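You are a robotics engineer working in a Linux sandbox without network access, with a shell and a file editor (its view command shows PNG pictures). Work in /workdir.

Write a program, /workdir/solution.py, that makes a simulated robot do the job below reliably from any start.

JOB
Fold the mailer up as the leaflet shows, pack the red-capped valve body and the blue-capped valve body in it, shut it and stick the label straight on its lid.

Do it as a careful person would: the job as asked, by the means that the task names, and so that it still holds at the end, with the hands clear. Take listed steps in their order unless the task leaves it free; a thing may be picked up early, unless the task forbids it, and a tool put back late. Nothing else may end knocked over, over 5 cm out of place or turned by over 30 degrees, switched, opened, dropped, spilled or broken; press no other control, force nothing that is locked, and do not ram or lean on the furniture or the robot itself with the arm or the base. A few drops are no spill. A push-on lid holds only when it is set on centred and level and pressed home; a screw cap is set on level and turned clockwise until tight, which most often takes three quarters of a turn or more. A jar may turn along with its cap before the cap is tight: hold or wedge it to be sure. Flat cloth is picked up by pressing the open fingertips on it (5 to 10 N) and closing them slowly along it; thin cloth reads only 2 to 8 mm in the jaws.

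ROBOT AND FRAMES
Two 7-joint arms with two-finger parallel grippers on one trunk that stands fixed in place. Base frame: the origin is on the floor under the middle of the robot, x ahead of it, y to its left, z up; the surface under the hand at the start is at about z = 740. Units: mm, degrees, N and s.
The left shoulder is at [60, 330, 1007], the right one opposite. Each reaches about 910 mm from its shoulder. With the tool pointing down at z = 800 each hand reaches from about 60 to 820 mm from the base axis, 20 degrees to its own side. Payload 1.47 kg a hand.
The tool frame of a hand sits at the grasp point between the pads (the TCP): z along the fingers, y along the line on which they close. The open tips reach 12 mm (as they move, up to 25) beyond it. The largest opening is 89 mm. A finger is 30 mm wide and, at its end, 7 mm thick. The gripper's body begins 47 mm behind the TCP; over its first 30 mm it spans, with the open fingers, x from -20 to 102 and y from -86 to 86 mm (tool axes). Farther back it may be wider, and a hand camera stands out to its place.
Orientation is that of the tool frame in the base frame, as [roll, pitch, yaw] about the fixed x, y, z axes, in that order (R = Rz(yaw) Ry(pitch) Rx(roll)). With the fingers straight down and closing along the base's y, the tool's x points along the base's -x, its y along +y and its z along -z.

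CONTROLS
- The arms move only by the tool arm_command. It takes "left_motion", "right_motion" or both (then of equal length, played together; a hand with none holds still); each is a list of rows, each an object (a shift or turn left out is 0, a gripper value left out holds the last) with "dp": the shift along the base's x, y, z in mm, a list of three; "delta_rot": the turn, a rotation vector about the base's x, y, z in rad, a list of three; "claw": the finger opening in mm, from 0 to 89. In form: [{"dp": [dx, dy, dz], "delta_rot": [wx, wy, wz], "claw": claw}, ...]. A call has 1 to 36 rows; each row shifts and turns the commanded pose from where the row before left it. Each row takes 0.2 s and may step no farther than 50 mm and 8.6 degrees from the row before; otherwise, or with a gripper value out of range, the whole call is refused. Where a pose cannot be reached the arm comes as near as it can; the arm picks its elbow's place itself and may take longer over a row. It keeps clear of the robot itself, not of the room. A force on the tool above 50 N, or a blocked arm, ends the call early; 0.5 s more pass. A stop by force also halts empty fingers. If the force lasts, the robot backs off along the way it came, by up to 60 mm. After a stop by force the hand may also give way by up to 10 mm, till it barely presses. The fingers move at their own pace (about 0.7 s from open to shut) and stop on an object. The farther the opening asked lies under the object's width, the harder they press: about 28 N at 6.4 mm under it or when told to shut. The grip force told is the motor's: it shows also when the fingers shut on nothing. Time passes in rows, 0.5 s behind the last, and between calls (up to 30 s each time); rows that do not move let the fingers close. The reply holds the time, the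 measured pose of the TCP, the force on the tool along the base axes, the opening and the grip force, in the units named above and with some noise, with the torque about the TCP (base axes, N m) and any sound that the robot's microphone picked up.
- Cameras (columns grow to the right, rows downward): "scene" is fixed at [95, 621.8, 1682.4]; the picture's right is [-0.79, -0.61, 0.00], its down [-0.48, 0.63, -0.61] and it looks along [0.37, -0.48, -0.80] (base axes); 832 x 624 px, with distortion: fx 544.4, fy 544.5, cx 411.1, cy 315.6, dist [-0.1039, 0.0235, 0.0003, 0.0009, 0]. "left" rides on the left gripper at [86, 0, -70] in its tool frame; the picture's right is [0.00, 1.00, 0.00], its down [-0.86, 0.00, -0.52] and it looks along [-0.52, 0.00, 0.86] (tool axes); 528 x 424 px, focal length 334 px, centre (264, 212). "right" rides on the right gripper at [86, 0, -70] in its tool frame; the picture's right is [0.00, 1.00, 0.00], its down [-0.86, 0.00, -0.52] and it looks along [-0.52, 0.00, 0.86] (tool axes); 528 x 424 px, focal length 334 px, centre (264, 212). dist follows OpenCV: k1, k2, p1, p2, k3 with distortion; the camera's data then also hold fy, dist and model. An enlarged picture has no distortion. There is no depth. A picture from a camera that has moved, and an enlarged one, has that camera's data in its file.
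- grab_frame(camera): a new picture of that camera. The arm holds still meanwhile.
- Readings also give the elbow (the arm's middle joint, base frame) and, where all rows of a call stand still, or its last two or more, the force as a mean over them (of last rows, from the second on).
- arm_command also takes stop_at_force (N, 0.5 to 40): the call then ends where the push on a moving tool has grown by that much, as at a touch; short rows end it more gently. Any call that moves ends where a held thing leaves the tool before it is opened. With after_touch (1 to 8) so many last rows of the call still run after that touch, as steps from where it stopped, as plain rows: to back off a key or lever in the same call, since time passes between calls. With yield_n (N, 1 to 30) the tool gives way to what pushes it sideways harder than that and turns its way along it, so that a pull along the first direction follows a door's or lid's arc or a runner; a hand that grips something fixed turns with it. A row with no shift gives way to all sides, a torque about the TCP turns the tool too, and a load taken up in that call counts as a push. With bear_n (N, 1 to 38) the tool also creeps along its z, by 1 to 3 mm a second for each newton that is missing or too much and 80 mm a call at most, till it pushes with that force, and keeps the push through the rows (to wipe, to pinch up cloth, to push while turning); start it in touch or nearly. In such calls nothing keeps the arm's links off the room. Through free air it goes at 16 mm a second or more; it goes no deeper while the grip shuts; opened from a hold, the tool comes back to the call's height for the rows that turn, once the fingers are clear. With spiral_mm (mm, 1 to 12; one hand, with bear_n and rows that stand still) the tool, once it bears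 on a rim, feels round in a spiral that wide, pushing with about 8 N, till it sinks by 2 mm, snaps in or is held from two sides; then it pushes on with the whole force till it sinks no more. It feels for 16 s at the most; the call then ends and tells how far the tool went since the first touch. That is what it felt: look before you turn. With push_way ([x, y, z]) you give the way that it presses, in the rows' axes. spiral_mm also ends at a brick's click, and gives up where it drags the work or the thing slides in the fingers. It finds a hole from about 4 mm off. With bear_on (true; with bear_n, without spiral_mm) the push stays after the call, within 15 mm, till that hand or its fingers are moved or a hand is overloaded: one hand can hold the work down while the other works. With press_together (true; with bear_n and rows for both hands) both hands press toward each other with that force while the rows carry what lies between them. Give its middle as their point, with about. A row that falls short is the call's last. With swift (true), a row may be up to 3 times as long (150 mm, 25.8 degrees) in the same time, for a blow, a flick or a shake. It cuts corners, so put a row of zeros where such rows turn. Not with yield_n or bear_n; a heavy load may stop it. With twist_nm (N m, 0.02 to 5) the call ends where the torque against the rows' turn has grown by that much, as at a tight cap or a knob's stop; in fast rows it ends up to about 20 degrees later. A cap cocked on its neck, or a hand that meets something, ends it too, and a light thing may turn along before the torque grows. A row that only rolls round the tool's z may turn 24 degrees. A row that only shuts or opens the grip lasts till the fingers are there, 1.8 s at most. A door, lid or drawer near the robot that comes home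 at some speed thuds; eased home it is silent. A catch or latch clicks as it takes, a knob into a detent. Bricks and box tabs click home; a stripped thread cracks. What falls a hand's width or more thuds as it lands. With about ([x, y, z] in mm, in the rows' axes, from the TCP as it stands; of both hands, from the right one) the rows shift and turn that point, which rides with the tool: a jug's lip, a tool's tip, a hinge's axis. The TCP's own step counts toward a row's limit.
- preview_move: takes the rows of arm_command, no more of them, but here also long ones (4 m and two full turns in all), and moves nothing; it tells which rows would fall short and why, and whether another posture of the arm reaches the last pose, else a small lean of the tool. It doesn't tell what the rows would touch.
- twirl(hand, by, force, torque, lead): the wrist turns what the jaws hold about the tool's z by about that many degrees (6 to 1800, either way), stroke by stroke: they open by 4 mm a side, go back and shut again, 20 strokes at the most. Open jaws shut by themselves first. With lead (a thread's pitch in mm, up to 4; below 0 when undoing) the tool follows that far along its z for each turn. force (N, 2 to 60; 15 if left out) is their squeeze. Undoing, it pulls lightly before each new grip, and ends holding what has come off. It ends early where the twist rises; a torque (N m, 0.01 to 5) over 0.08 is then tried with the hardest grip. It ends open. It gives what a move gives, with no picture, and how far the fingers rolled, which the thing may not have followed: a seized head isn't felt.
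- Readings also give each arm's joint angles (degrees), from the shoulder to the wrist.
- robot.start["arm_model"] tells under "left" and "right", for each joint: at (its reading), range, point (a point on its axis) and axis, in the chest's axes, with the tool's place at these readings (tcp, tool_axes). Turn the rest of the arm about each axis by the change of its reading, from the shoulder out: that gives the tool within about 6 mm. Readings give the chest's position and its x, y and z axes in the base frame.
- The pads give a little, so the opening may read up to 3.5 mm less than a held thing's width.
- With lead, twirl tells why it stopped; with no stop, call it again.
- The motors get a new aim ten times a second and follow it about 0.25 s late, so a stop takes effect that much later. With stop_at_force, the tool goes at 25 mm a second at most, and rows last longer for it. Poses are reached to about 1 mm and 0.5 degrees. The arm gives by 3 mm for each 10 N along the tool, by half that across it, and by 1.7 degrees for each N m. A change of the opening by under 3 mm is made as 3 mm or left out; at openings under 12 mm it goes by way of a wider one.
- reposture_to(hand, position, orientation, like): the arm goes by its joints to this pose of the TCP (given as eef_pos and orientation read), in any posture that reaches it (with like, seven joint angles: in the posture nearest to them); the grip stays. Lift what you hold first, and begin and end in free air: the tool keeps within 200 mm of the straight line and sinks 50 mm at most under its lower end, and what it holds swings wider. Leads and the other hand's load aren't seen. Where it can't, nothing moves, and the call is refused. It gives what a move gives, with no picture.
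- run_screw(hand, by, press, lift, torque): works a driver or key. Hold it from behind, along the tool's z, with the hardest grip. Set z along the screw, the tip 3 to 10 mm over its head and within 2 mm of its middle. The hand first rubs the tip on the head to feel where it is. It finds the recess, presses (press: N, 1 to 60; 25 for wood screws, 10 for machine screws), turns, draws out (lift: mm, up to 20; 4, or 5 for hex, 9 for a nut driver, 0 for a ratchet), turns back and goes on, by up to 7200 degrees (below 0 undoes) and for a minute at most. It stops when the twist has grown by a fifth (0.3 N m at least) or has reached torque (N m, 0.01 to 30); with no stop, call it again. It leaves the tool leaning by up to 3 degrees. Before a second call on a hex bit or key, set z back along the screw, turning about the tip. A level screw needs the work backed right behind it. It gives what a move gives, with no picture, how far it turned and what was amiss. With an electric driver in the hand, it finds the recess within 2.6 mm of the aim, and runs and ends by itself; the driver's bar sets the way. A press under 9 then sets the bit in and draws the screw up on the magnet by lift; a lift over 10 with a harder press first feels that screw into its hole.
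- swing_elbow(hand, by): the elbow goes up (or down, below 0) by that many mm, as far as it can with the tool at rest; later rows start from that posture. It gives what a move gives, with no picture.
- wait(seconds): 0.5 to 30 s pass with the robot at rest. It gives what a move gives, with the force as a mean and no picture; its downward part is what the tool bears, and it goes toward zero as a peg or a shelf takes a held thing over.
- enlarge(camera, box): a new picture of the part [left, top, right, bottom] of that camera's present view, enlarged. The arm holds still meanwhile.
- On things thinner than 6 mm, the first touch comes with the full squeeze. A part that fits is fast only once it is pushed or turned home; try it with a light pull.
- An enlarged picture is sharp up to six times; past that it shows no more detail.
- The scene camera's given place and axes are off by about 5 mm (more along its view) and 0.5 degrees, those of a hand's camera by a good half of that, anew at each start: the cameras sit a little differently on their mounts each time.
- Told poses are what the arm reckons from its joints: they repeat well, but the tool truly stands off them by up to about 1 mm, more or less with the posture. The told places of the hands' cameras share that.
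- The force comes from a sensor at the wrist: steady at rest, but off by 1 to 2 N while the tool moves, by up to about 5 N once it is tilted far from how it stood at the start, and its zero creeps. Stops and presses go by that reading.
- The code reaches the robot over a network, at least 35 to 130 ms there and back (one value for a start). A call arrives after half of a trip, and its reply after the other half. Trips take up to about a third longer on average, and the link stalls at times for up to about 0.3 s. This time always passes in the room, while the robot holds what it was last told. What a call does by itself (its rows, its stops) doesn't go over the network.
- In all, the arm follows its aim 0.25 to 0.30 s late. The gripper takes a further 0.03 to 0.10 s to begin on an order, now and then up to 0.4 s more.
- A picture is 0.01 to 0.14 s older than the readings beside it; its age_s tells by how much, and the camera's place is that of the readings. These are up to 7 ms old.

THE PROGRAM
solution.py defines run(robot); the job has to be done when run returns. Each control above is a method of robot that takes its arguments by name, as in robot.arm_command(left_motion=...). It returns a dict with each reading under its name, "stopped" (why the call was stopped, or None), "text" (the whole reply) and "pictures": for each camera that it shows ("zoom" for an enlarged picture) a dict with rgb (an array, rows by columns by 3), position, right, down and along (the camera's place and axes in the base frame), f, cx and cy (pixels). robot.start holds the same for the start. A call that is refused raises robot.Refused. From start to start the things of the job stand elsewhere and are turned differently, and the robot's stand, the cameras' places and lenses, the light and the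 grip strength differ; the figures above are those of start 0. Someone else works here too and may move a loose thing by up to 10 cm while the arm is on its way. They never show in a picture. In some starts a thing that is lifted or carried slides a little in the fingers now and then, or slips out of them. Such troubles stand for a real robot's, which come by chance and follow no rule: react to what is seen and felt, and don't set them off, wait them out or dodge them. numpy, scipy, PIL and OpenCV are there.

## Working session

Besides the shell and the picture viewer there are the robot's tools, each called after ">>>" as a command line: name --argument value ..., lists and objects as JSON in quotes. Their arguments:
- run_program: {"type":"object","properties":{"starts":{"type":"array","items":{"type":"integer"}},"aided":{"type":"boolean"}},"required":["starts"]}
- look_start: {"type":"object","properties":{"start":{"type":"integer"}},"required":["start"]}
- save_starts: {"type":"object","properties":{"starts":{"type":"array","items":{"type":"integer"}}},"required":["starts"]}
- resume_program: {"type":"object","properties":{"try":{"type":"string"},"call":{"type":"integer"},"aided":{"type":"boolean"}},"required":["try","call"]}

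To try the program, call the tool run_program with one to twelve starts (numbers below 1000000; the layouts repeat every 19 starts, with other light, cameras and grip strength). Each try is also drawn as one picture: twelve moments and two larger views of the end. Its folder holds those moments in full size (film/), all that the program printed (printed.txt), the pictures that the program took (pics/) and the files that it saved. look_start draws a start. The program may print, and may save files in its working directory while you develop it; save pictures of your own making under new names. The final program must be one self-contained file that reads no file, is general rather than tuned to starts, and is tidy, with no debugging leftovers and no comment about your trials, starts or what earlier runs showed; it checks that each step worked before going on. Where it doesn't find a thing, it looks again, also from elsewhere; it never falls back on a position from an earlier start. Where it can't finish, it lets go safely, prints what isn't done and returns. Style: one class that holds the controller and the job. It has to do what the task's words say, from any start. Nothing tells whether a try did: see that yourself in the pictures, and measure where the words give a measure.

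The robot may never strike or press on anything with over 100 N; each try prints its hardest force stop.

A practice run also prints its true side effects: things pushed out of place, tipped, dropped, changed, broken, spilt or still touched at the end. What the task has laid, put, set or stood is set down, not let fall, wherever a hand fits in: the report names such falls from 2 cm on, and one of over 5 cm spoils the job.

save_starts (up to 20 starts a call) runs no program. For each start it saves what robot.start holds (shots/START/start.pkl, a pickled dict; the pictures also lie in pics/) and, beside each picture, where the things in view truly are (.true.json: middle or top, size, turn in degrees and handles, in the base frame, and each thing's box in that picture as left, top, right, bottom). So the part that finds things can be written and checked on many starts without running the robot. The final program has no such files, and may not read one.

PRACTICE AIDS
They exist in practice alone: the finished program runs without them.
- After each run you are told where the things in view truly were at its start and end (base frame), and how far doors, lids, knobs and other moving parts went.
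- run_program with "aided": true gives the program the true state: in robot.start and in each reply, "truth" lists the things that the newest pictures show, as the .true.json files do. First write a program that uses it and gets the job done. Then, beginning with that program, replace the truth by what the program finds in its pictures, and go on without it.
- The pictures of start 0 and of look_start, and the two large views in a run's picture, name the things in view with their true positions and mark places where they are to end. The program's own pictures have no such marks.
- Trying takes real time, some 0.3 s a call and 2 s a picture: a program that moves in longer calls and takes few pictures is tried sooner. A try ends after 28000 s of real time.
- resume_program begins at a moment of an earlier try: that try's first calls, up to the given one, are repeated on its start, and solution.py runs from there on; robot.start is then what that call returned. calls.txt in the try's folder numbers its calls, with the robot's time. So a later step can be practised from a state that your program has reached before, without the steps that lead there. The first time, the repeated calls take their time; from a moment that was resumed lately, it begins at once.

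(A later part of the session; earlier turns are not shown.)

```bash
cd /workdir; ls; ls dev; wc -l dev/*.py; cat dev/core.py
```

```text
__pycache__
dev
pics
runs
shots
solution.py
start0
base.py
const.py
core.py
devtail.py
e1.py
e2.py
e3.py
fold.py
fold_old.py
g
geo.py
ikx.py
label.py
lay.py
lid.py
lid_old.py
mk
mock.py
mont.py
p
scan.py
u.py
   77 dev/base.py
    3 dev/const.py
  247 dev/core.py
   44 dev/devtail.py
   25 dev/e1.py
   14 dev/e2.py
    9 dev/e3.py
  225 dev/fold.py
  231 dev/fold_old.py
   69 dev/geo.py
   16 dev/ikx.py
   39 dev/label.py
   26 dev/lay.py
  103 dev/lid.py
  151 dev/lid_old.py
   36 dev/mock.py
   11 dev/mont.py
    9 dev/scan.py
   29 dev/u.py
 1364 total
import math
import re

import cv2
import numpy as np
from scipy.spatial.transform import Rotation

HANDS = ('left', 'right')
SIDE = {'left': -1, 'right': 1}
OTHER = {'left': 'right', 'right': 'left'}
OPEN = 89.0
TABLE = 740.0
STILL = (None, None, None)


def vec(*a):
    return np.array(a, float)


def unit(v):
    return np.asarray(v, float) / np.linalg.norm(v)


def sin(deg):
    return math.sin(math.radians(deg))


def cos(deg):
    return math.cos(math.radians(deg))


def turn(axis, deg):
    return Rotation.from_rotvec(unit(axis) * math.radians(deg)).as_matrix()


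def frame(z, x):
    """Tool axes with the fingers along z and the camera on the side of x."""
    z = unit(z)
    x = unit(np.asarray(x, float) - z * np.dot(z, x))
    return np.column_stack([x, np.cross(z, x), z])


def reach(width):
    """How far the fingertips stand beyond the TCP at this opening."""
    return math.sqrt(55 ** 2 - (width / 2 - 9) ** 2) - 29.9


X, Y, Z = np.eye(3)


class Trouble(Exception):
    pass


class Packer:
    def __init__(self, robot):
        self.robot = robot
        self.now = robot.start
        self.model = MODEL(robot)
        self.aim = {h: self.relaxed(h) for h in HANDS}
        self.origin, self.axes = vec(0, 0, TABLE), np.eye(3)
        self.heard = ''
        self.depth = dict.fromkeys(HANDS, 44.0)

    # ---------------------------------------------------------------- arms

    def pose(self, hand):
        return (vec(*self.now[hand + '_eef_pos']),
                Rotation.from_euler('xyz', self.now[hand + '_orientation'], degrees=True).as_matrix())

    def force(self, hand):
        return vec(*self.now[hand + '_wrist_force'])

    def relaxed(self, hand):
        """The commanded pose, reckoned from the measured one and the arm's give."""
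        p, r = self.pose(hand)
        f = r.T @ self.force(hand)
        if np.linalg.norm(f) < 2:
            return p, r
        give = Rotation.from_rotvec(-math.radians(1.7) * vec(*self.now[hand + '_moment']))
        return p - r @ (f * vec(.15, .15, .3)), give.as_matrix() @ r

    def move(self, paths, step=45, swing=8, carry=False, **options):
        """Play lists of (position, axes, opening) waypoints; None keeps a value. Tells whether it went unstopped."""
        paths = {h: p if isinstance(p, list) else [p] for h, p in paths.items()}
        knots = {h: [(*self.aim[h], None)] for h in paths}
        for i in range(max(map(len, paths.values()))):
            legs = {}
            for h, path in paths.items():
                (p0, r0, _), (p, r, width) = knots[h][-1], path[min(i, len(path) - 1)]
                legs[h] = (p0, r0, np.zeros(3) if p is None else p - p0,
                           np.zeros(3) if r is None else Rotation.from_matrix(r @ r0.T).as_rotvec(), width)
            n = max(1, *(math.ceil(max(np.linalg.norm(d) / step, np.degrees(np.linalg.norm(w)) / swing) - 1e-6)
                         for _, _, d, w, _ in legs.values()))
            for h, (p0, r0, d, w, width) in legs.items():
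                knots[h] += [(p0 + d * k, Rotation.from_rotvec(w * k).as_matrix() @ r0, width)
                             for k in np.arange(1, n + 1) / n]
        rows = {h: [self.row(a, b) for a, b in zip(k, k[1:])] for h, k in knots.items()}
        first, count = 0, max(map(len, rows.values()))
        while first < count:
            self.now = self.robot.arm_command(**{h + '_motion': rows[h][first:first + 36] for h in rows}, **options)
            self.heard += self.now['text']
            self.note()
            if not self.now['stopped']:
                first += 36
                continue
            for h in paths:
                self.aim[h] = self.relaxed(h)
            freed = re.search(r'row (\d+).*left the tool', self.now['text'])
            if carry or not freed:
                return False
            rest = {h: k[min(first + int(freed[1]), count):] for h, k in knots.items()}
            return self.move(rest, step + 1, swing + .1, **options)
        for h in paths:
            got, goal = self.relaxed(h), knots[h][-1][:2]
            there = (np.linalg.norm(got[0] - goal[0]) < 5 and
                     Rotation.from_matrix(got[1] @ goal[1].T).magnitude() < 0.06)
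            self.aim[h] = goal if there and 'bear_n' not in options else got
            if 'bear_n' not in options and np.linalg.norm(got[0] - goal[0]) > 12:
                self.log('SHORT', h, got[0] - goal[0], self.now[h + '_joint angles'])
        return True

    @staticmethod
    def row(a, b):
        row = {'dp': (b[0] - a[0]).tolist(), 'delta_rot': Rotation.from_matrix(b[1] @ a[1].T).as_rotvec().tolist()}
        return row if b[2] is None else dict(row, claw=float(b[2]))

    def wait(self, seconds):
        self.now = self.robot.wait(seconds=seconds)

    def kinematics(self, hand, q):
        """Tool position, tool axes, Jacobian and joint places at the joint angles q."""
        m = self.model[hand]
        r, t, points, axes = np.eye(3), vec(*self.now['chest position']), [], []
        steps = Rotation.from_rotvec(np.array(m['axis']) * np.radians(q - m['at'])[:, None]).as_matrix()
        for point, axis, step in zip(np.array(m['point']), m['axis'], steps):
            points.append(r @ point + t)
            axes.append(r @ axis)
            t = t + r @ (point - step @ point)
            r = r @ step
        p, points, axes = r @ m['tcp'] + t, np.array(points), np.array(axes)
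        return p, r @ np.array(m['tool_axes']).T, np.vstack([np.cross(axes, p - points).T / 300, axes.T]), points

    def solve(self, hand, q, p, r, rounds=40, relax=0.15):
        """Joint angles near q that reach a pose, and the error left in mm."""
        low, high = np.array(self.model[hand]['range']).T
        for i in range(rounds):
            at, axes, jac, _ = self.kinematics(hand, q)
            err = np.r_[(p - at) / 300, Rotation.from_matrix(r @ axes.T).as_rotvec()]
            inverse = jac.T @ np.linalg.inv(jac @ jac.T + 2e-3 * np.eye(6))
            pull = -relax * (i < rounds - 5) * (q * vec(0, 0, 1, 0, .3, 0, 0) + 60 * ((2 * q - low - high) / (high - low)) ** 9)
            dq = np.degrees(inverse @ err) + pull - inverse @ jac @ pull
            q = np.clip(q + dq / max(1, np.abs(dq).max() / 25), low, high)
        return q, 300 * np.linalg.norm(err)

    def posture(self, hand, poses):
        """The posture at the first pose from which the arm follows the others most freely."""
        low, high = np.array(self.model[hand]['range']).T
        now, best = vec(*self.now[hand + '_joint angles']), (-np.inf, None)
        for seed in [now] + [vec(30, 20, 0, 110, bend, 60, roll) for bend in (-60, 60) for roll in (-130, 0, 130)]:
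            q, path, miss = seed, [], 0
            for pose in poses:
                q, err = self.solve(hand, q, *pose[:2], rounds=12 if path else 30)
                path.append(q)
                miss = max(miss, err)
            room = min(25, np.minimum(path - low, high - path).min())
            elbow = min(self.kinematics(hand, q)[3][3, 2] for q in path)
            score = room - 3 * miss - max(0, TABLE + 400 - elbow) / 3 - np.abs(path[0] - now).max() / 60 - 15 * (path[0][5] < 0)
            best = max(best, (score, path), key=lambda b: b[0])
        return best

    def gap(self, angles):
        """The least distance between the two arms' links at these joint angles."""
        links = []
        for hand, q in angles.items():
            p, r, _, joints = self.kinematics(hand, q)
            knots = [joints[0], joints[3], joints[5], p - 247 * r[:, 2], p - 150 * r[:, 2]]
            links.append(np.vstack([np.linspace(a, b, 8) for a, b in zip(knots, knots[1:])]))
        return np.linalg.norm(links[0][:, None] - links[1], axis=2).min()

    def ease(self, plans):
        """How freely both arms can follow their lists of poses side by side."""
        (a, first), (b, second) = (self.posture(h, plans[h]) for h in HANDS)
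        gap = min(self.gap({'left': p, 'right': q}) for p in first[1:] for q in second[1:])
        self.log('ease', round(a), round(b), round(gap))
        return min(a, b, (gap - 140) / 2)

    def travel(self, hand, poses, height=320):
        """Go through free air to the first pose, in a posture that suits the ones after it."""
        p, r, width = poses[0]
        over = vec(*p[:2], max(p[2], TABLE + height))
        stretch = over - 247 * r[:, 2] - vec(60, -330 * SIDE[hand], 1007)
        over[:2] -= unit(stretch[:2]) * 1.2 * max(0, np.linalg.norm(stretch) - 660)
        score, (q, *_) = self.posture(hand, [(over, r)] + poses)
        self.log('travel', hand, round(score), q)
        if self.aim[hand][0][2] < TABLE + height - 5:
            self.move({hand: self.lifted(hand, height)})
        higher = self.lifted(hand, height + 70)
        for stage in (None, (*higher[:2], None), (over + 70 * Z, r, q),
                      (vec(430, -260 * SIDE[hand], higher[0][2]), frame(-Z, X), vec(25, 0, 0, 120, 0, 60, 25))):
            if stage:
                self.swing(hand, *stage)
            if self.swing(hand, over, r, q):
                return self.move({hand: poses[0]})
        raise Trouble('the %s arm finds no way' % hand)

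    def swing(self, hand, p, r, q):
        """Go by the joints to a pose; tells whether the robot found a way."""
        try:
            self.now = self.robot.reposture_to(
                hand=hand, position=p.tolist(), like=self.now[hand + '_joint angles'] if q is None else q.tolist(),
                orientation=Rotation.from_matrix(r).as_euler('xyz', degrees=True).tolist())
        except self.robot.Refused as refusal:
            self.log('REFUSED', hand, refusal)
            return False
        self.note()
        self.aim[hand] = self.relaxed(hand) if self.now['stopped'] else (p, r)
        return not self.now['stopped']

    # ---------------------------------------------------------------- the mailer's frame

    def place(self, u, v, z):
        return self.origin + self.axes @ vec(u, v, z)

    def local(self, p):
        return self.axes.T @ (p - self.origin)

    def tool(self, point, along, camera, width=0.0, pad=0):
        """The waypoint that puts the fingertips' middle, or one pad's end, at a point of the mailer's frame."""
        r = self.axes @ frame(along, camera)
        return self.place(*point) - r @ vec(0, pad * width / 2, reach(width) - 1.5 * abs(pad)), r, width

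    @staticmethod
    def shifted(waypoint, by):
        return waypoint[0] + by, *waypoint[1:]

    def lifted(self, hand, height, width=None):
        p, r = self.aim[hand]
        return vec(p[0], p[1], max(p[2], TABLE + height)), r, width

    def withdraw(self, *hands):
        """Raise these hands and take them out to their own sides."""
        paths = {}
        for h in hands:
            p, r, _ = up = self.lifted(h, 320)
            paths[h] = [up, (vec(np.clip(p[0], 400, 450), -SIDE[h] * max(300, -SIDE[h] * p[1]), p[2]), None, None)]
        self.move(paths)
```

```bash
cd /workdir; cat dev/const.py dev/fold.py
```

```text
ARM={'left': {'at': [37.41, -23.13, -16.28, 126.45, -6.54, 75.97, -156.02], 'range': [[-175.0, 175.0], [-116.0, 118.0], [-175.0, 175.0], [-3.0, 181.0], [-175.0, 175.0], [-95.0, 178.0], [-175.0, 175.0]], 'point': [[60.0, 330.0, 0.0], [60.0, 330.0, 0.0], [-31.4, 399.9, 269.4], [14.3, 383.5, 289.2], [338.6, 248.9, 280.7], [338.6, 248.9, 280.7], [408.0, 218.1, 183.6]], 'axis': [[0.0, 0.0, -1.0], [0.6076, 0.7943, 0.0], [0.312, -0.2387, -0.9196], [0.3784, 0.9191, -0.1101], [-0.8864, 0.3941, 0.2431], [0.4063, 0.9137, 0.0003], [0.0005, -0.0006, 1.0]], 'slides': [False, False, False, False, False, False, False], 'tcp': [407.9, 218.2, 33.8], 'tool_axes': [[-1.0, 0.0, 0.0005], [0.0, 1.0, 0.0006], [-0.0005, 0.0006, -1.0]]}, 'right': {'at': [55.78, -10.9, -26.2, 113.11, -5.0, 76.81, -148.81], 'range': [[-175.0, 175.0], [-116.0, 118.0], [-175.0, 175.0], [-3.0, 181.0], [-175.0, 175.0], [-95.0, 178.0], [-175.0, 175.0]], 'point': [[60.0, -330.0, 0.0], [60.0, -330.0, 0.0], [28.8, -375.8, 287.7], [74.0, -350.6, 296.6], [378.0, -174.8, 293.2], [378.0, -174.8, 293.2], [443.0, -135.7, 196.1]], 'axis': [[0.0, 0.0, 1.0], [-0.8269, 0.5623, 0.0], [-0.1064, -0.1564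, 0.982], [-0.4982, 0.863, 0.0835], [0.8332, 0.5032, -0.2293], [-0.5172, 0.8558, -0.0014], [-0.0003, -0.0018, -1.0]], 'slides': [False, False, False, False, False, False, False], 'tcp': [443.0, -135.9, 46.4], 'tool_axes': [[-1.0, 0.0008, 0.0003], [0.0008, 1.0, -0.0018], [-0.0003, -0.0018, -1.0]]}}
SCENE={'position': [95.0, 621.8, 1682.4], 'right': [-0.7938, -0.6082, 0.0], 'down': [-0.4839, 0.6315, -0.6058], 'along': [0.3685, -0.4809, -0.7956], 'f': 544.4, 'cx': 411.1, 'cy': 315.6, 'fy': 544.5, 'dist': [-0.1039, 0.0235, 0.0003, 0.0009, 0.0], 'model': 'radial', 'age_s': 0.118}

    # ---------------------------------------------------------------- folding the tray

    def press(self, hand, force):
        """Hold the card down under the fingertips."""
        p, r = self.aim[hand]
        home = unit(vec(60, -330 * SIDE[hand], p[2]) - p)
        way = unit(.3 * home + .6 * r[:, 2] - .4 * Z)
        self.move({hand: [STILL] * 7}, bear_n=force, push_way=way.tolist(), bear_on=True)

    def wall_grip(self, hand, angle=90, width=0, pitch=0):
        """The waypoint of a hand on the front wall, with the floor pitched up about the back crease."""
        s, span = SIDE[hand], 93.2 + min(pitch / 20, 3)
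        tilt = turn(X, 90 - angle - pitch)
        hinge = vec(60 * s, 46.6 - span * cos(pitch), 1.4 + span * sin(pitch))
        return self.tool(hinge + tilt @ (self.depth[hand] * Z), tilt @ vec(-s * sin(30), 0, -cos(30)), -s * X, width)

    def pitched(self, pitch):
        return self.wall_grip('left', np.interp(pitch, (0, 20, 90, 130), (88, 78, 25, 0)), 0, pitch)

    def front_wall(self):
        """Lift the front wall by its edge while the other hand holds the floor."""
        def pad(angle, radius, lean, width=44, off=1.5):
            point = -32, -46.6 - radius * cos(angle) - off * sin(angle), 1.4 + radius * sin(angle) - off * cos(angle)
            return self.tool(point, (0, sin(lean), -cos(lean)), X, width, 1)

        def edge(angle, radius=74, off=1.5):
            return pad(angle, radius, 4.5 + .6 * angle, 44, off)

        start = edge(0, 85, -6)
        hold = self.tool((-32, -2, 14), (0, -sin(17), -cos(17)), Y, OPEN)
        self.travel('left', [self.shifted(start, vec(0, 130, 160)), start, pad(35, 62, 46), pad(100, 62, 46)])
        self.travel('right', [self.shifted(hold, vec(0, -90, 130)), hold])
        self.move({'left': self.shifted(start, 50 * Z), 'right': self.shifted(hold, 90 * Z)})
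        self.move({'right': hold})
        self.press('right', 33)
        self.feel('right')
        for attempt in range(4):
            self.move({'left': [self.shifted(start, 25 * Z), start]}, step=20)
            self.move({'left': self.shifted(start, -9 * Z)}, step=2, stop_at_force=2)
            level = self.pose('left')[0][2]
            near = edge(0, 77)
            self.move({'left': (vec(*near[0][:2], level), near[1], None)}, step=3)
            self.move({'left': [STILL] * 7}, bear_n=12, push_way=self.axes[:, 1].tolist())
            self.feel('left', 'edge')
            for a, b in ((0, 10), (10, 21), (21, 32)):
                way = self.axes @ vec(0, cos((a + b) / 2), -sin((a + b) / 2))
                lag = self.aim['left'][0] - self.pose('left')[0]
                base = (lag @ way) * way + self.pose('left')[0] - edge(a)[0]
                self.move({'left': [self.shifted(edge(c), base) for c in np.linspace(a, b, 5)[1:]]},
                          bear_n=14, push_way=way.tolist())
                self.feel('left', b)
                if self.force('left') @ way > -3:
                    break
            else:
                break
            self.move({'left': self.shifted(start, 40 * Z)}, step=20)
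        else:
            raise Trouble('the front wall does not lift')
        self.wait(2)
        self.move({'left': [pad(27, 88, 28), pad(12, 92, 42)]}, step=10)
        floor = (level - start[0][2] + 6) * Z
        self.move({'left': [self.shifted(pad(0, r, 46, off=-5.5), floor) for r in (92, 62)]}, step=12)
        self.feel('left', 'scoop')
        sweep = [pad(a, 62, 46, np.interp(a, (28, 58), (44, 14))) for a in np.linspace(16, 104, 12)]
        self.move({'left': sweep}, step=14)
        self.wait(4)
        self.move({'left': sweep[-2:6:-1] + [self.shifted(sweep[7], -60 * sweep[7][1][:, 2])]}, step=20)
        self.move({h: self.lifted(h, 150) for h in HANDS})
        self.withdraw(*HANDS)
        self.truth('done')

    def pin(self):
        return self.tool((55, 250, 18), (-cos(58) * cos(8), -cos(58) * sin(8), -sin(58)), (-.14, .99, 0))

    def back_wall(self):
        """Pin the far end and turn the floor over about the back crease, so that the back wall stays up."""
        pin = self.pin()
        self.take_wall('left', self.wall_grip, map(self.pitched, range(0, 131, 26)), 80, 72)
        arc = [self.pitched(p) for p in range(0, 131, 10)]
        self.travel('right', [self.shifted(pin, 70 * Z), pin])
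        self.move({'right': pin})
        self.press('right', 28)
        self.feel('right', 'pin')
        for part in arc[:5], arc[5:10], arc[10:12], arc[12:]:
            if not self.move({'left': part}, step=16, carry=True):
                raise Trouble('lost')
            self.feel('left'); self.truth(); self.log(self.now['left_joint angles'])
        self.wait(4)
        self.feel('left'); self.feel('right')
        self.move({'left': arc[-2:7:-1]}, step=22)
        self.move({'right': [self.shifted(pin, self.axes @ vec(20, 0, 15)), self.shifted(pin, self.axes @ vec(130, 0, 130))]}, step=25)
        self.withdraw('right')
        self.move({'left': arc[7::-1] + [self.wall_grip('left')]}, step=22)
        self.feel('left'); self.shot('down')

    def take_wall(self, hand, grip, later=(), angle=90, width=44):
        """Pinch the upright front wall; the other hand then lets go of it."""
        self.depth[hand] = 44
        over = grip(hand, angle, width)
        away = self.shifted(over, -70 * over[1][:, 2] + 30 * Z)
        self.travel(hand, [away, over, *later])
        self.move({hand: [over] + [grip(hand, angle, 20)] * 3}, step=25)
        self.move({hand: [grip(hand, angle)] * 3})
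        self.feel(hand, 'pinch')
        if self.now[hand + '_width'] < 1.5:
            raise Trouble('no wall')
        self.depth[hand] += (self.pose(hand)[0] - self.aim[hand][0])[2] / sin(angle)

    def let_go(self, hand):
        p, r = self.aim[hand]
        self.move({hand: [(p - 4 * r[:, 2], None, 30)] * 3 + [(p - 70 * r[:, 2] + 30 * Z, None, None)]}, step=30)
        self.withdraw(hand)

    def hand_over(self, hand):
        self.take_wall(hand, self.wall_grip, [self.rolled(self.wall_grip(hand), -SIDE[hand], 42)])
        self.let_go(OTHER[hand])

    def rolled(self, waypoint, s, angle):
        """The waypoint carried along when the side s of the tray is raised by an angle."""
        pivot, r = self.place(-109 * s, 0, 0), turn(self.axes[:, 1], -s * angle)
        return pivot + r @ (waypoint[0] - pivot), r @ waypoint[1], waypoint[2]

    def sloped(self, s, u, v, z, width=0):
        return self.tool((u * s, v, z), (-s, 0, -1), Z, width)

    def ears(self, hand):
        s = SIDE[hand]

        def at(u, v, width, z=17):
            return self.sloped(s, u, v, z, width)

        def fold(sign, start):
            push = [at(115.3 + 31 * cos(a), sign * (28 - 31 * sin(a)), 40) for a in (0, 25, 45, 62)]
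            return [at(180, start, 40, 45), at(170, start, 40), at(146, start, 40), *push, at(172, sign * 2, 40, 22)]

        front, back = fold(-1, -40), fold(1, 52)
        both = [at(170, 1, 84, 22), at(138, 1, 84, 19), at(134, 1, 44, 19), at(105, 1, 42, 20), at(80, 1, 36, 22)]
        self.travel(hand, [self.shifted(front[0], 110 * Z), front[2], back[2], both[-1]])
        for part in front[:-1], front[-1:] + back[:-1], back[-1:] + both[:3], both[3:]:
            self.move({hand: part}, step=14)
            self.feel(hand); self.truth('ears', hand)
        self.wait(4)
        self.move({hand: [at(84, 1, 20, 22), at(150, 1, 20, 40), at(190, 1, 20, 130)]}, step=25)
        self.truth('ears done', hand); self.shot()

    def side(self, hand):
        s, holder = SIDE[hand], OTHER[hand]
        grip = self.wall_grip(holder)

        def curl(angle, radius, roll=0):
            corner = vec(-109, 0) + 217.2 * vec(cos(roll), sin(roll)) + radius * vec(cos(angle), sin(angle))
            return self.sloped(s, corner[0] + 10.6, -12, corner[1] - 9.2)

        under = [curl(22, 190, 42), curl(24, 120, 42)]
        roll = [curl(*c) for c in ((50, 116), (65, 114), (80, 112), (95, 110), (108, 104), (118, 94), (125, 82))]
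        self.travel(hand, [self.shifted(under[0], self.axes @ vec(60 * s, 0, 0)), under[1], roll[2], roll[-1]])
        self.move({holder: [self.rolled(grip, s, a) for a in range(7, 43, 7)]}, step=20, swing=4)
        self.move({hand: under}, step=25)
        self.feel(holder); self.shot('under')
        self.move({hand: [curl(a, 118, r) for a, r in ((42, 42), (44, 35), (46, 28), (48, 21), (50, 14), (50, 7), (50, 0))],
                   holder: [self.rolled(grip, s, r) for r in range(42, -1, -7)]}, step=16, swing=4)
        self.move({hand: roll[1:]}, step=16)
        self.feel(hand); self.feel(holder); self.shot('curl')
        self.wait(2)
        self.move({hand: roll[-2:1:-1] + [self.sloped(s, 190, -12, 130), self.sloped(s, 215, -12, 200)]}, step=25)
        self.truth('sprung', OTHER[hand])
        self.tuck_side(hand)

    def straddle(self, s, u, z, lean, width):
        """The waypoint that puts the outer pad's end at u, z, with the inner pad over the tray."""
        along = turn(X, 16) @ vec(-s * sin(lean), 0, -cos(lean))
        return self.tool((u * s, 4, z), along, turn(X, 16) @ Y, width, s)

    def tuck_side(self, hand):
        s = SIDE[hand]
        over = [self.straddle(s, *p, 80) for p in ((250, 175, 12), (250, 112, 12), (210, 105, 14), (162, 84, 18), (143, 64, 24))]
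        down = [self.straddle(s, *p) for p in ((127, 63, 23, 72), (112, 62, 22, 64), (111, 52, 13, 60), (111, 42, 5, 55))]
        shut = [self.straddle(s, *p) for p in ((111, 32, 3, 42), (110.5, 30, 2, 28), (110, 31, 0, 16), (109.6, 33, 0, 6))]
        self.travel(hand, [over[0], over[2], over[-1], shut[-1]])
        for part in over[1:], down:
            self.move({hand: part}, step=12, swing=4)
            self.feel(hand); self.truth('over', hand)
        self.heard = ''
        self.move({hand: [w for w in shut for _ in range(3)]}, step=8)
        for attempt in range(4):
            self.feel(hand, 'click' in self.heard); self.truth('squeeze', hand)
            apart = self.straddle(s, 121, 32, 0, 34)
            self.move({hand: [apart] * 3 + [self.straddle(s, 121, 100, 0, 34)]}, step=25)
            self.truth('rolled', hand)
            if 'click' not in self.heard:
                self.move({hand: [self.straddle(s, 102, z, 0, 0) for z in (100, 100, 100, 88)]})
                self.move({hand: [STILL] * 8}, bear_n=15, push_way=[0, 0, -1])
                self.feel(hand, 'click' in self.heard)
            self.move({hand: self.lifted(hand, 130)})
            self.truth('seated', hand)
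            if 'click' in self.heard:
                return
            self.move({hand: [self.straddle(s, 127, z, 0, 50) for z in (100, 100, 25, 25)] + [self.straddle(s, 109.6, 25, 0, 8)] * 4}, step=20)
        raise Trouble('the tab does not go into its slot')

    def park(self, name, x, y):
        t = self.T[name]
        across = turn(Z, t['yaw'])[:, 1]
        cap = vec(*t['centre'][:2], TABLE + 32 + reach(30)) + 11.5 * across
        r = frame(-Z, across if across[0] + across[1] * -1 > 0 else -across)
        self.travel('left', [(cap + 90 * Z, r, 64), (cap, r, 64)])
        self.move({'left': (cap, r, 64)}, step=25)
        self.move({'left': (None, None, 0)})
        self.move({'left': [(cap + 10 * Z, r, None), (vec(x, y, cap[2] + 10), r, None)]}, step=25)
        self.move({'left': (vec(x, y, cap[2]), r, None)}, step=5)
        self.move({'left': (None, None, 55)})
        self.move({'left': self.lifted('left', 150)})

    def drag(self, hand, x, y, yaw):
        hold = self.tool((0, 20, 12), -Z, Y, OPEN)
        self.travel(hand, [self.shifted(hold, 100 * Z), hold])
        self.move({hand: hold})
        self.move({hand: [STILL] * 5}, bear_n=12)
        height = self.aim[hand][0][2]
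        self.origin, self.axes = vec(x, y, TABLE), turn(Z, yaw)
        p, r, _ = self.tool((0, 20, 12), -Z, Y, OPEN)
        self.move({hand: (vec(*p[:2], height), r, None)}, step=12, swing=4, bear_n=12)
        self.move({hand: self.lifted(hand, 120)})
        self.withdraw(hand)
```

```bash
cd /workdir; cat dev/lid.py dev/label.py dev/devtail.py dev/e3.py; cat dev/mk dev/p dev/g
```

```text
    # ---------------------------------------------------------------- the lid

    def pack(self, name, u):
        def plan():
            t = self.T[name]
            across = turn(Z, t['yaw'])[:, 1]
            cap = vec(*t['centre'][:2], TABLE + 32 + reach(30)) + 11.5 * across
            return [((cap, frame(-Z, k * across), 64), self.tool((u, 4 - 11.5 * k, 35.2), -Z, -Y, 30)) for k in (1, -1)]
        k = max((0, 1), key=lambda k: self.posture('left', [plan()[k][0]])[0])
        self.travel('left', [self.shifted(plan()[k][0], 110 * Z), plan()[k][0]])
        self.truth('valve', 'left')
        take, put = plan()[k]
        self.move({'left': [self.shifted(take, 60 * Z), take]}, step=25)
        self.move({'left': (None, None, 0)})
        self.feel('left', 'valve')
        put = put[0], put[1], None
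        self.move({'left': self.lifted('left', 190)}, step=30, carry=True)
        self.travel('left', [self.shifted(put, 120 * Z), put])
        self.move({'left': self.shifted(put, 8 * Z)}, step=25, carry=True)
        self.move({'left': self.shifted(put, -5 * Z)}, step=2, stop_at_force=2, carry=True)
        self.feel('left', 'put')
        self.move({'left': [(None, None, 44)] * 2 + [self.lifted('left', 190)]}, step=30)

    def corner_grip(self, hand, angle=90, width=0):
        """The waypoint of a hand on the front wall that leans out of the lid's way."""
        s = SIDE[hand]
        return self.tool((48 * s, -46.6, 10.4 + self.depth[hand]), (-s * sin(42), 0, -cos(42)), s * X, width)

    def tuck(self, lean=62):
        """Crease the tuck flap and push the back wall home with it."""
        def grip(lean, fold, width=0):
            crease = vec(-48, 46.6 + 162.9 * cos(lean), 1.4 + 162.9 * sin(lean) + min(fold / 8, 4))
            along = vec(0, cos(lean + fold), sin(lean + fold))
            return self.tool(crease + 23 * along, -along * cos(50) + sin(50) * X, -X, width)

        arc = [grip(lean, a) for a in range(0, 101, 10)]
        over = grip(lean, 0, 84)
        self.travel('left', [self.shifted(over, -70 * over[1][:, 2]), over, *arc[2::2]])
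        self.move({'left': [over] * 2 + [grip(lean, 0, 25)] * 3 + [arc[0]] * 3}, step=25)
        self.feel('left', 'pinch')
        self.move({'left': arc[1:]}, step=14, swing=5, carry=True)
        self.feel('left'); self.truth('tuck')
        self.wait(4)
        self.move({'left': [grip(lean, 80), grip(lean + 8, 60), grip(85, 55), grip(97, 52)]}, step=14, carry=True)
        self.feel('left'); self.feel('right'); self.truth('latched')
        back = grip(90, 55, 30)
        self.move({'left': [grip(90, 55)] + [back] * 3 + [self.shifted(back, -70 * back[1][:, 2])]}, step=22)
        self.truth('sprung')

    def wing(self, hand):
        s = SIDE[hand]

        def at(u, v, width, yaw, z=121):
            along = vec(-s * cos(yaw) * cos(12), -sin(yaw) * cos(12), -sin(12))
            return self.tool((u * s, v, z), along, Z, width, -s)

        reach_in = [at(215, 155, 60, 25, 130), at(140, 150, 60, 25, 108)]
        push = [at(142, 45, 60, 25), at(140, 21, 60, 25), at(125, 6, 58, 25), at(108, -1, 56, 25), at(90, -1, 54, 18), at(56, 2, 50, 0)]
        self.travel(hand, [self.shifted(reach_in[0], 60 * Z), reach_in[1], push[2], push[-1]])
        for part in reach_in + push[:1], push[1:3], push[3:]:
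            self.move({hand: part}, step=14)
            self.feel(hand); self.truth('wing')
        self.move({hand: [at(56, 48 - w, w, 0) for w in (40, 30, 22, 22)]})
        self.wait(4)
        self.feel(hand); self.truth('squeezed')
        self.move({hand: [at(56, -5, 60, 0)] + [at(56, -27, OPEN, 0)] * 2 + [at(190, -27, OPEN, 0), at(200, -27, OPEN, 0, 200)]}, step=20)
        self.withdraw(hand)
        self.truth('wing done')

    def shut(self, hand):
        s = SIDE[hand]

        def contacts(angle, fold, back, front):
            lid, tuck = (vec(0, -sin(a), cos(a)) for a in (angle, angle + fold))
            corner = vec(0, 46.6, 76.2) + 88.1 * lid
            return corner - back * lid - 1.4 * np.cross(X, lid), corner + front * tuck - 1.4 * np.cross(X, tuck)

        def spans(angle, fold, back=30, front=42):
            a, b = contacts(angle, fold, back, front)
            return self.tool((a + b) / 2, np.cross(X, b - a), -s * X, np.linalg.norm(b - a))

        def rear(angle, back, width, lean=0):
            return self.tool(contacts(angle, 0, back, 0)[0], (0, sin(lean), -cos(lean)), -s * X, width, s)

        start = self.tool((0, 62, 200), -Z, -s * X, 50, s)
        self.travel(hand, [self.shifted(start, 40 * Z), start, spans(50, 117), rear(90, 24, 62)])
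        self.truth('over', hand)
        self.move({hand: [start, self.tool((0, 57, 172), -Z, -s * X, 48, s)]}, step=9)
        self.feel(hand); self.truth()
        self.move({hand: [self.tool((0, 52, 156), -Z, -s * X, 42, s), spans(2, 115, 14, 30)]}, step=9, swing=5)
        for part in (((8, 115, 14, 30), (14, 115, 14, 30), (20, 115, 14, 30)), ((26, 115, 15, 32), (32, 116, 17, 35), (38, 116, 20, 38)), ((42, 116, 20, 38), (46, 116, 20, 38), (50, 114, 20, 38), (54, 111, 20, 38), (57, 108, 20, 38))):
            self.feel(hand, 'lid'); self.truth()
            self.move({hand: [spans(*p) for p in part]}, step=9, swing=7)
        self.feel(hand, 'in'); self.truth()
        for part in ((59, 20, 54, 30), (64, 22, 62, 15), (70, 24, 62)), ((76, 24, 62), (82, 24, 62), (88, 24, 62)):
            self.move({hand: [rear(*p) for p in part]}, step=7, swing=6)
            self.feel(hand, 'lid'); self.truth()
        self.move({hand: [(None, None, None)] * 8}, bear_n=10)
        self.feel(hand, 'home'); self.truth()
        self.wait(4)
        self.move({hand: self.lifted(hand, 150)}, step=10)
        self.shot('shut')

    # ---------------------------------------------------------------- the label

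    def label(self, psi=60, tilt=12):
        t = self.T['label']; c = vec(*t['centre']); a = turn(Z, t['yaw'])
        along = vec(-sin(psi) * cos(tilt), cos(psi) * cos(tilt), -sin(tilt))

        def grip(centre, axes, width=None, back=0):
            r = axes @ frame(along, np.cross(along, Z))
            return centre + axes @ vec(28, -28, 0) - (reach(0) + back) * r[:, 2], r, width

        def state(tag):
            self.truth(tag, 'right'); t = self.T['label']
            self.log(self.local(vec(*t['centre'])), t['yaw'], t['tilt'], t['foot_top_z']); self.feel('left'); self.feel('right')

        self.travel('right', [grip(c, a, 26, 50), grip(c, a)])
        self.move({'right': [grip(c, a, 26)] * 2 + [grip(c, a, 0)] * 3}, step=15)
        self.move({'right': grip(c + 15 * Z, a)}, step=4, carry=True)
        self.move({'right': grip(c + 60 * Z, a)}, step=12, carry=True)
        goal = self.place(14, 1, 92)
        self.move({'right': [grip(goal + 45 * Z, self.axes), grip(goal + 15 * Z, self.axes)]}, step=25, carry=True)
        self.move({'right': grip(goal, self.axes)}, step=3, carry=True)
        state('laid')
        pin = self.tool((-4, 6, 96), -Z, -X)
        self.travel('left', [self.shifted(pin, 80 * Z), pin])
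        self.move({'left': pin})
        self.move({'left': [STILL] * 12}, bear_n=8, push_way=[0, 0, -1], bear_on=True)
        state('pinned')
        self.move({'right': [grip(goal + 4 * Z, self.axes, 12)] * 3 + [grip(goal + 4 * Z, self.axes, 12, 48)]}, step=4)
        state('out')
        self.move({'right': self.lifted('right', 200)})
        self.withdraw('right')
        for u in (22, 52, -16):
            top = self.tool((u, 2, 86), -Z, -X)
            self.move({'left': [self.lifted('left', 125), self.shifted(top, 15 * Z), top]}, step=20)
            self.move({'left': [STILL] * 7}, bear_n=8)
            self.feel('left')
        self.withdraw('left')
        self.shot(); self.log(self.T['label'], self.local(vec(*self.T['label']['centre'])))


import time
np.set_printoptions(precision=1, suppress=True, linewidth=170)


def MODEL(robot):
    return robot.start.get('arm_model') or ARM


class Dev(Packer):
    T = {}
    quiet = False

    def log(self, *a):
        print(' '.join(' '.join(map(str, ('%.0f' % self.now['t'], *a))).split()).replace('[ ', '['))

    def note(self):
        t = [l for l in self.now['text'].split('\n') if l and not l.startswith(('left_', 'right_', 'chest', 't:', 'left joints', 'right joints'))]
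        t = [l[:130] for l in t if 'as was asked' not in l and not l.startswith(('Done', 'Motion done', 'stops so far'))]
        if t: self.log('|'.join(t))
        if any('passed its limit' in l or 'blocked' in l for l in t): raise Trouble('force')

    def truth(self, tag='', cam='scene', box=None):
        r = self.robot.enlarge(camera=cam, box=box) if box else self.robot.grab_frame(camera=cam)
        seen = {t['name']: t for t in r.get('truth') or []}
        self.T.update(seen)
        m = seen.get('mailer')
        self.log(tag, m and '%d,%d,%d/%d/%d' % (*m['centre'], m['yaw'], m['tilt']), ' '.join('%s=%.0f' % (''.join(w[0] for w in n.split()[1:]), t['now']) for n, t in sorted(seen.items()) if 'now' in t and abs(t['now']) > .6 and not (abs(t['now'] - 89.5) < 1 and ('ear' in n or 'outer' in n)) and not (self.quiet and ('inner' in n or 'top' in n))))

    def shot(self, tag='', size=170, at=(0, 0, 60)):
        c = self.robot.start['pictures'].get('scene') or SCENE
        d = self.place(*at) - np.array(c['position']); z = d @ c['along']
        x, y = c['cx'] + c['f'] * (d @ c['right']) / z, c['cy'] + c['f'] * (d @ c['down']) / z
        self.truth(tag, box=[int(x - size * .67), int(y - size * .5), int(x + size * .67), int(y + size * .5)])

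    def true_frame(self):
        m = self.T['mailer']
        self.origin, self.axes = vec(*m['centre'][:2], TABLE), turn(Z, m['yaw'])
        walls = [self.T[n] for n in ('mailer front wall', 'mailer back wall') if n in self.T]

    def feel(self, hand, tag=''):
        p, r = self.pose(hand)
        self.log(tag, hand[0], self.local(p + r[:, 2] * reach(self.now[hand + '_width'])), 'F', self.axes.T @ self.force(hand), 'w', self.now[hand + '_width'])


def run(robot):
  try:
    b = Dev(robot); b.quiet = True; b.origin, b.axes = vec(430, -17, TABLE), turn(Z, -91); b.truth()
    b.take_wall('right', b.corner_grip); b.tuck(); b.wing('left')
    b.take_wall('left', b.corner_grip); b.let_go('right'); b.wing('right'); b.let_go('left'); b.shot()
    b.shut('right'); b.withdraw('right'); b.truth(); b.label()
  except (Trouble, robot.Refused) as e: print('TROUBLE', e)
#!/bin/bash
cd /workdir/dev; cat "$@" > ../solution.py; python3 -m py_compile ../solution.py
#!/bin/bash
# head of the newest printed.txt (the part that the reply cuts off)
f=$(ls -d /workdir/runs/* | tail -1)/printed.txt; head -c -1900 $f | cut -c1-${1:-130}
#!/bin/bash
PYTHONPATH=/workdir/dev:$PYTHONPATH python3 "$@"
```

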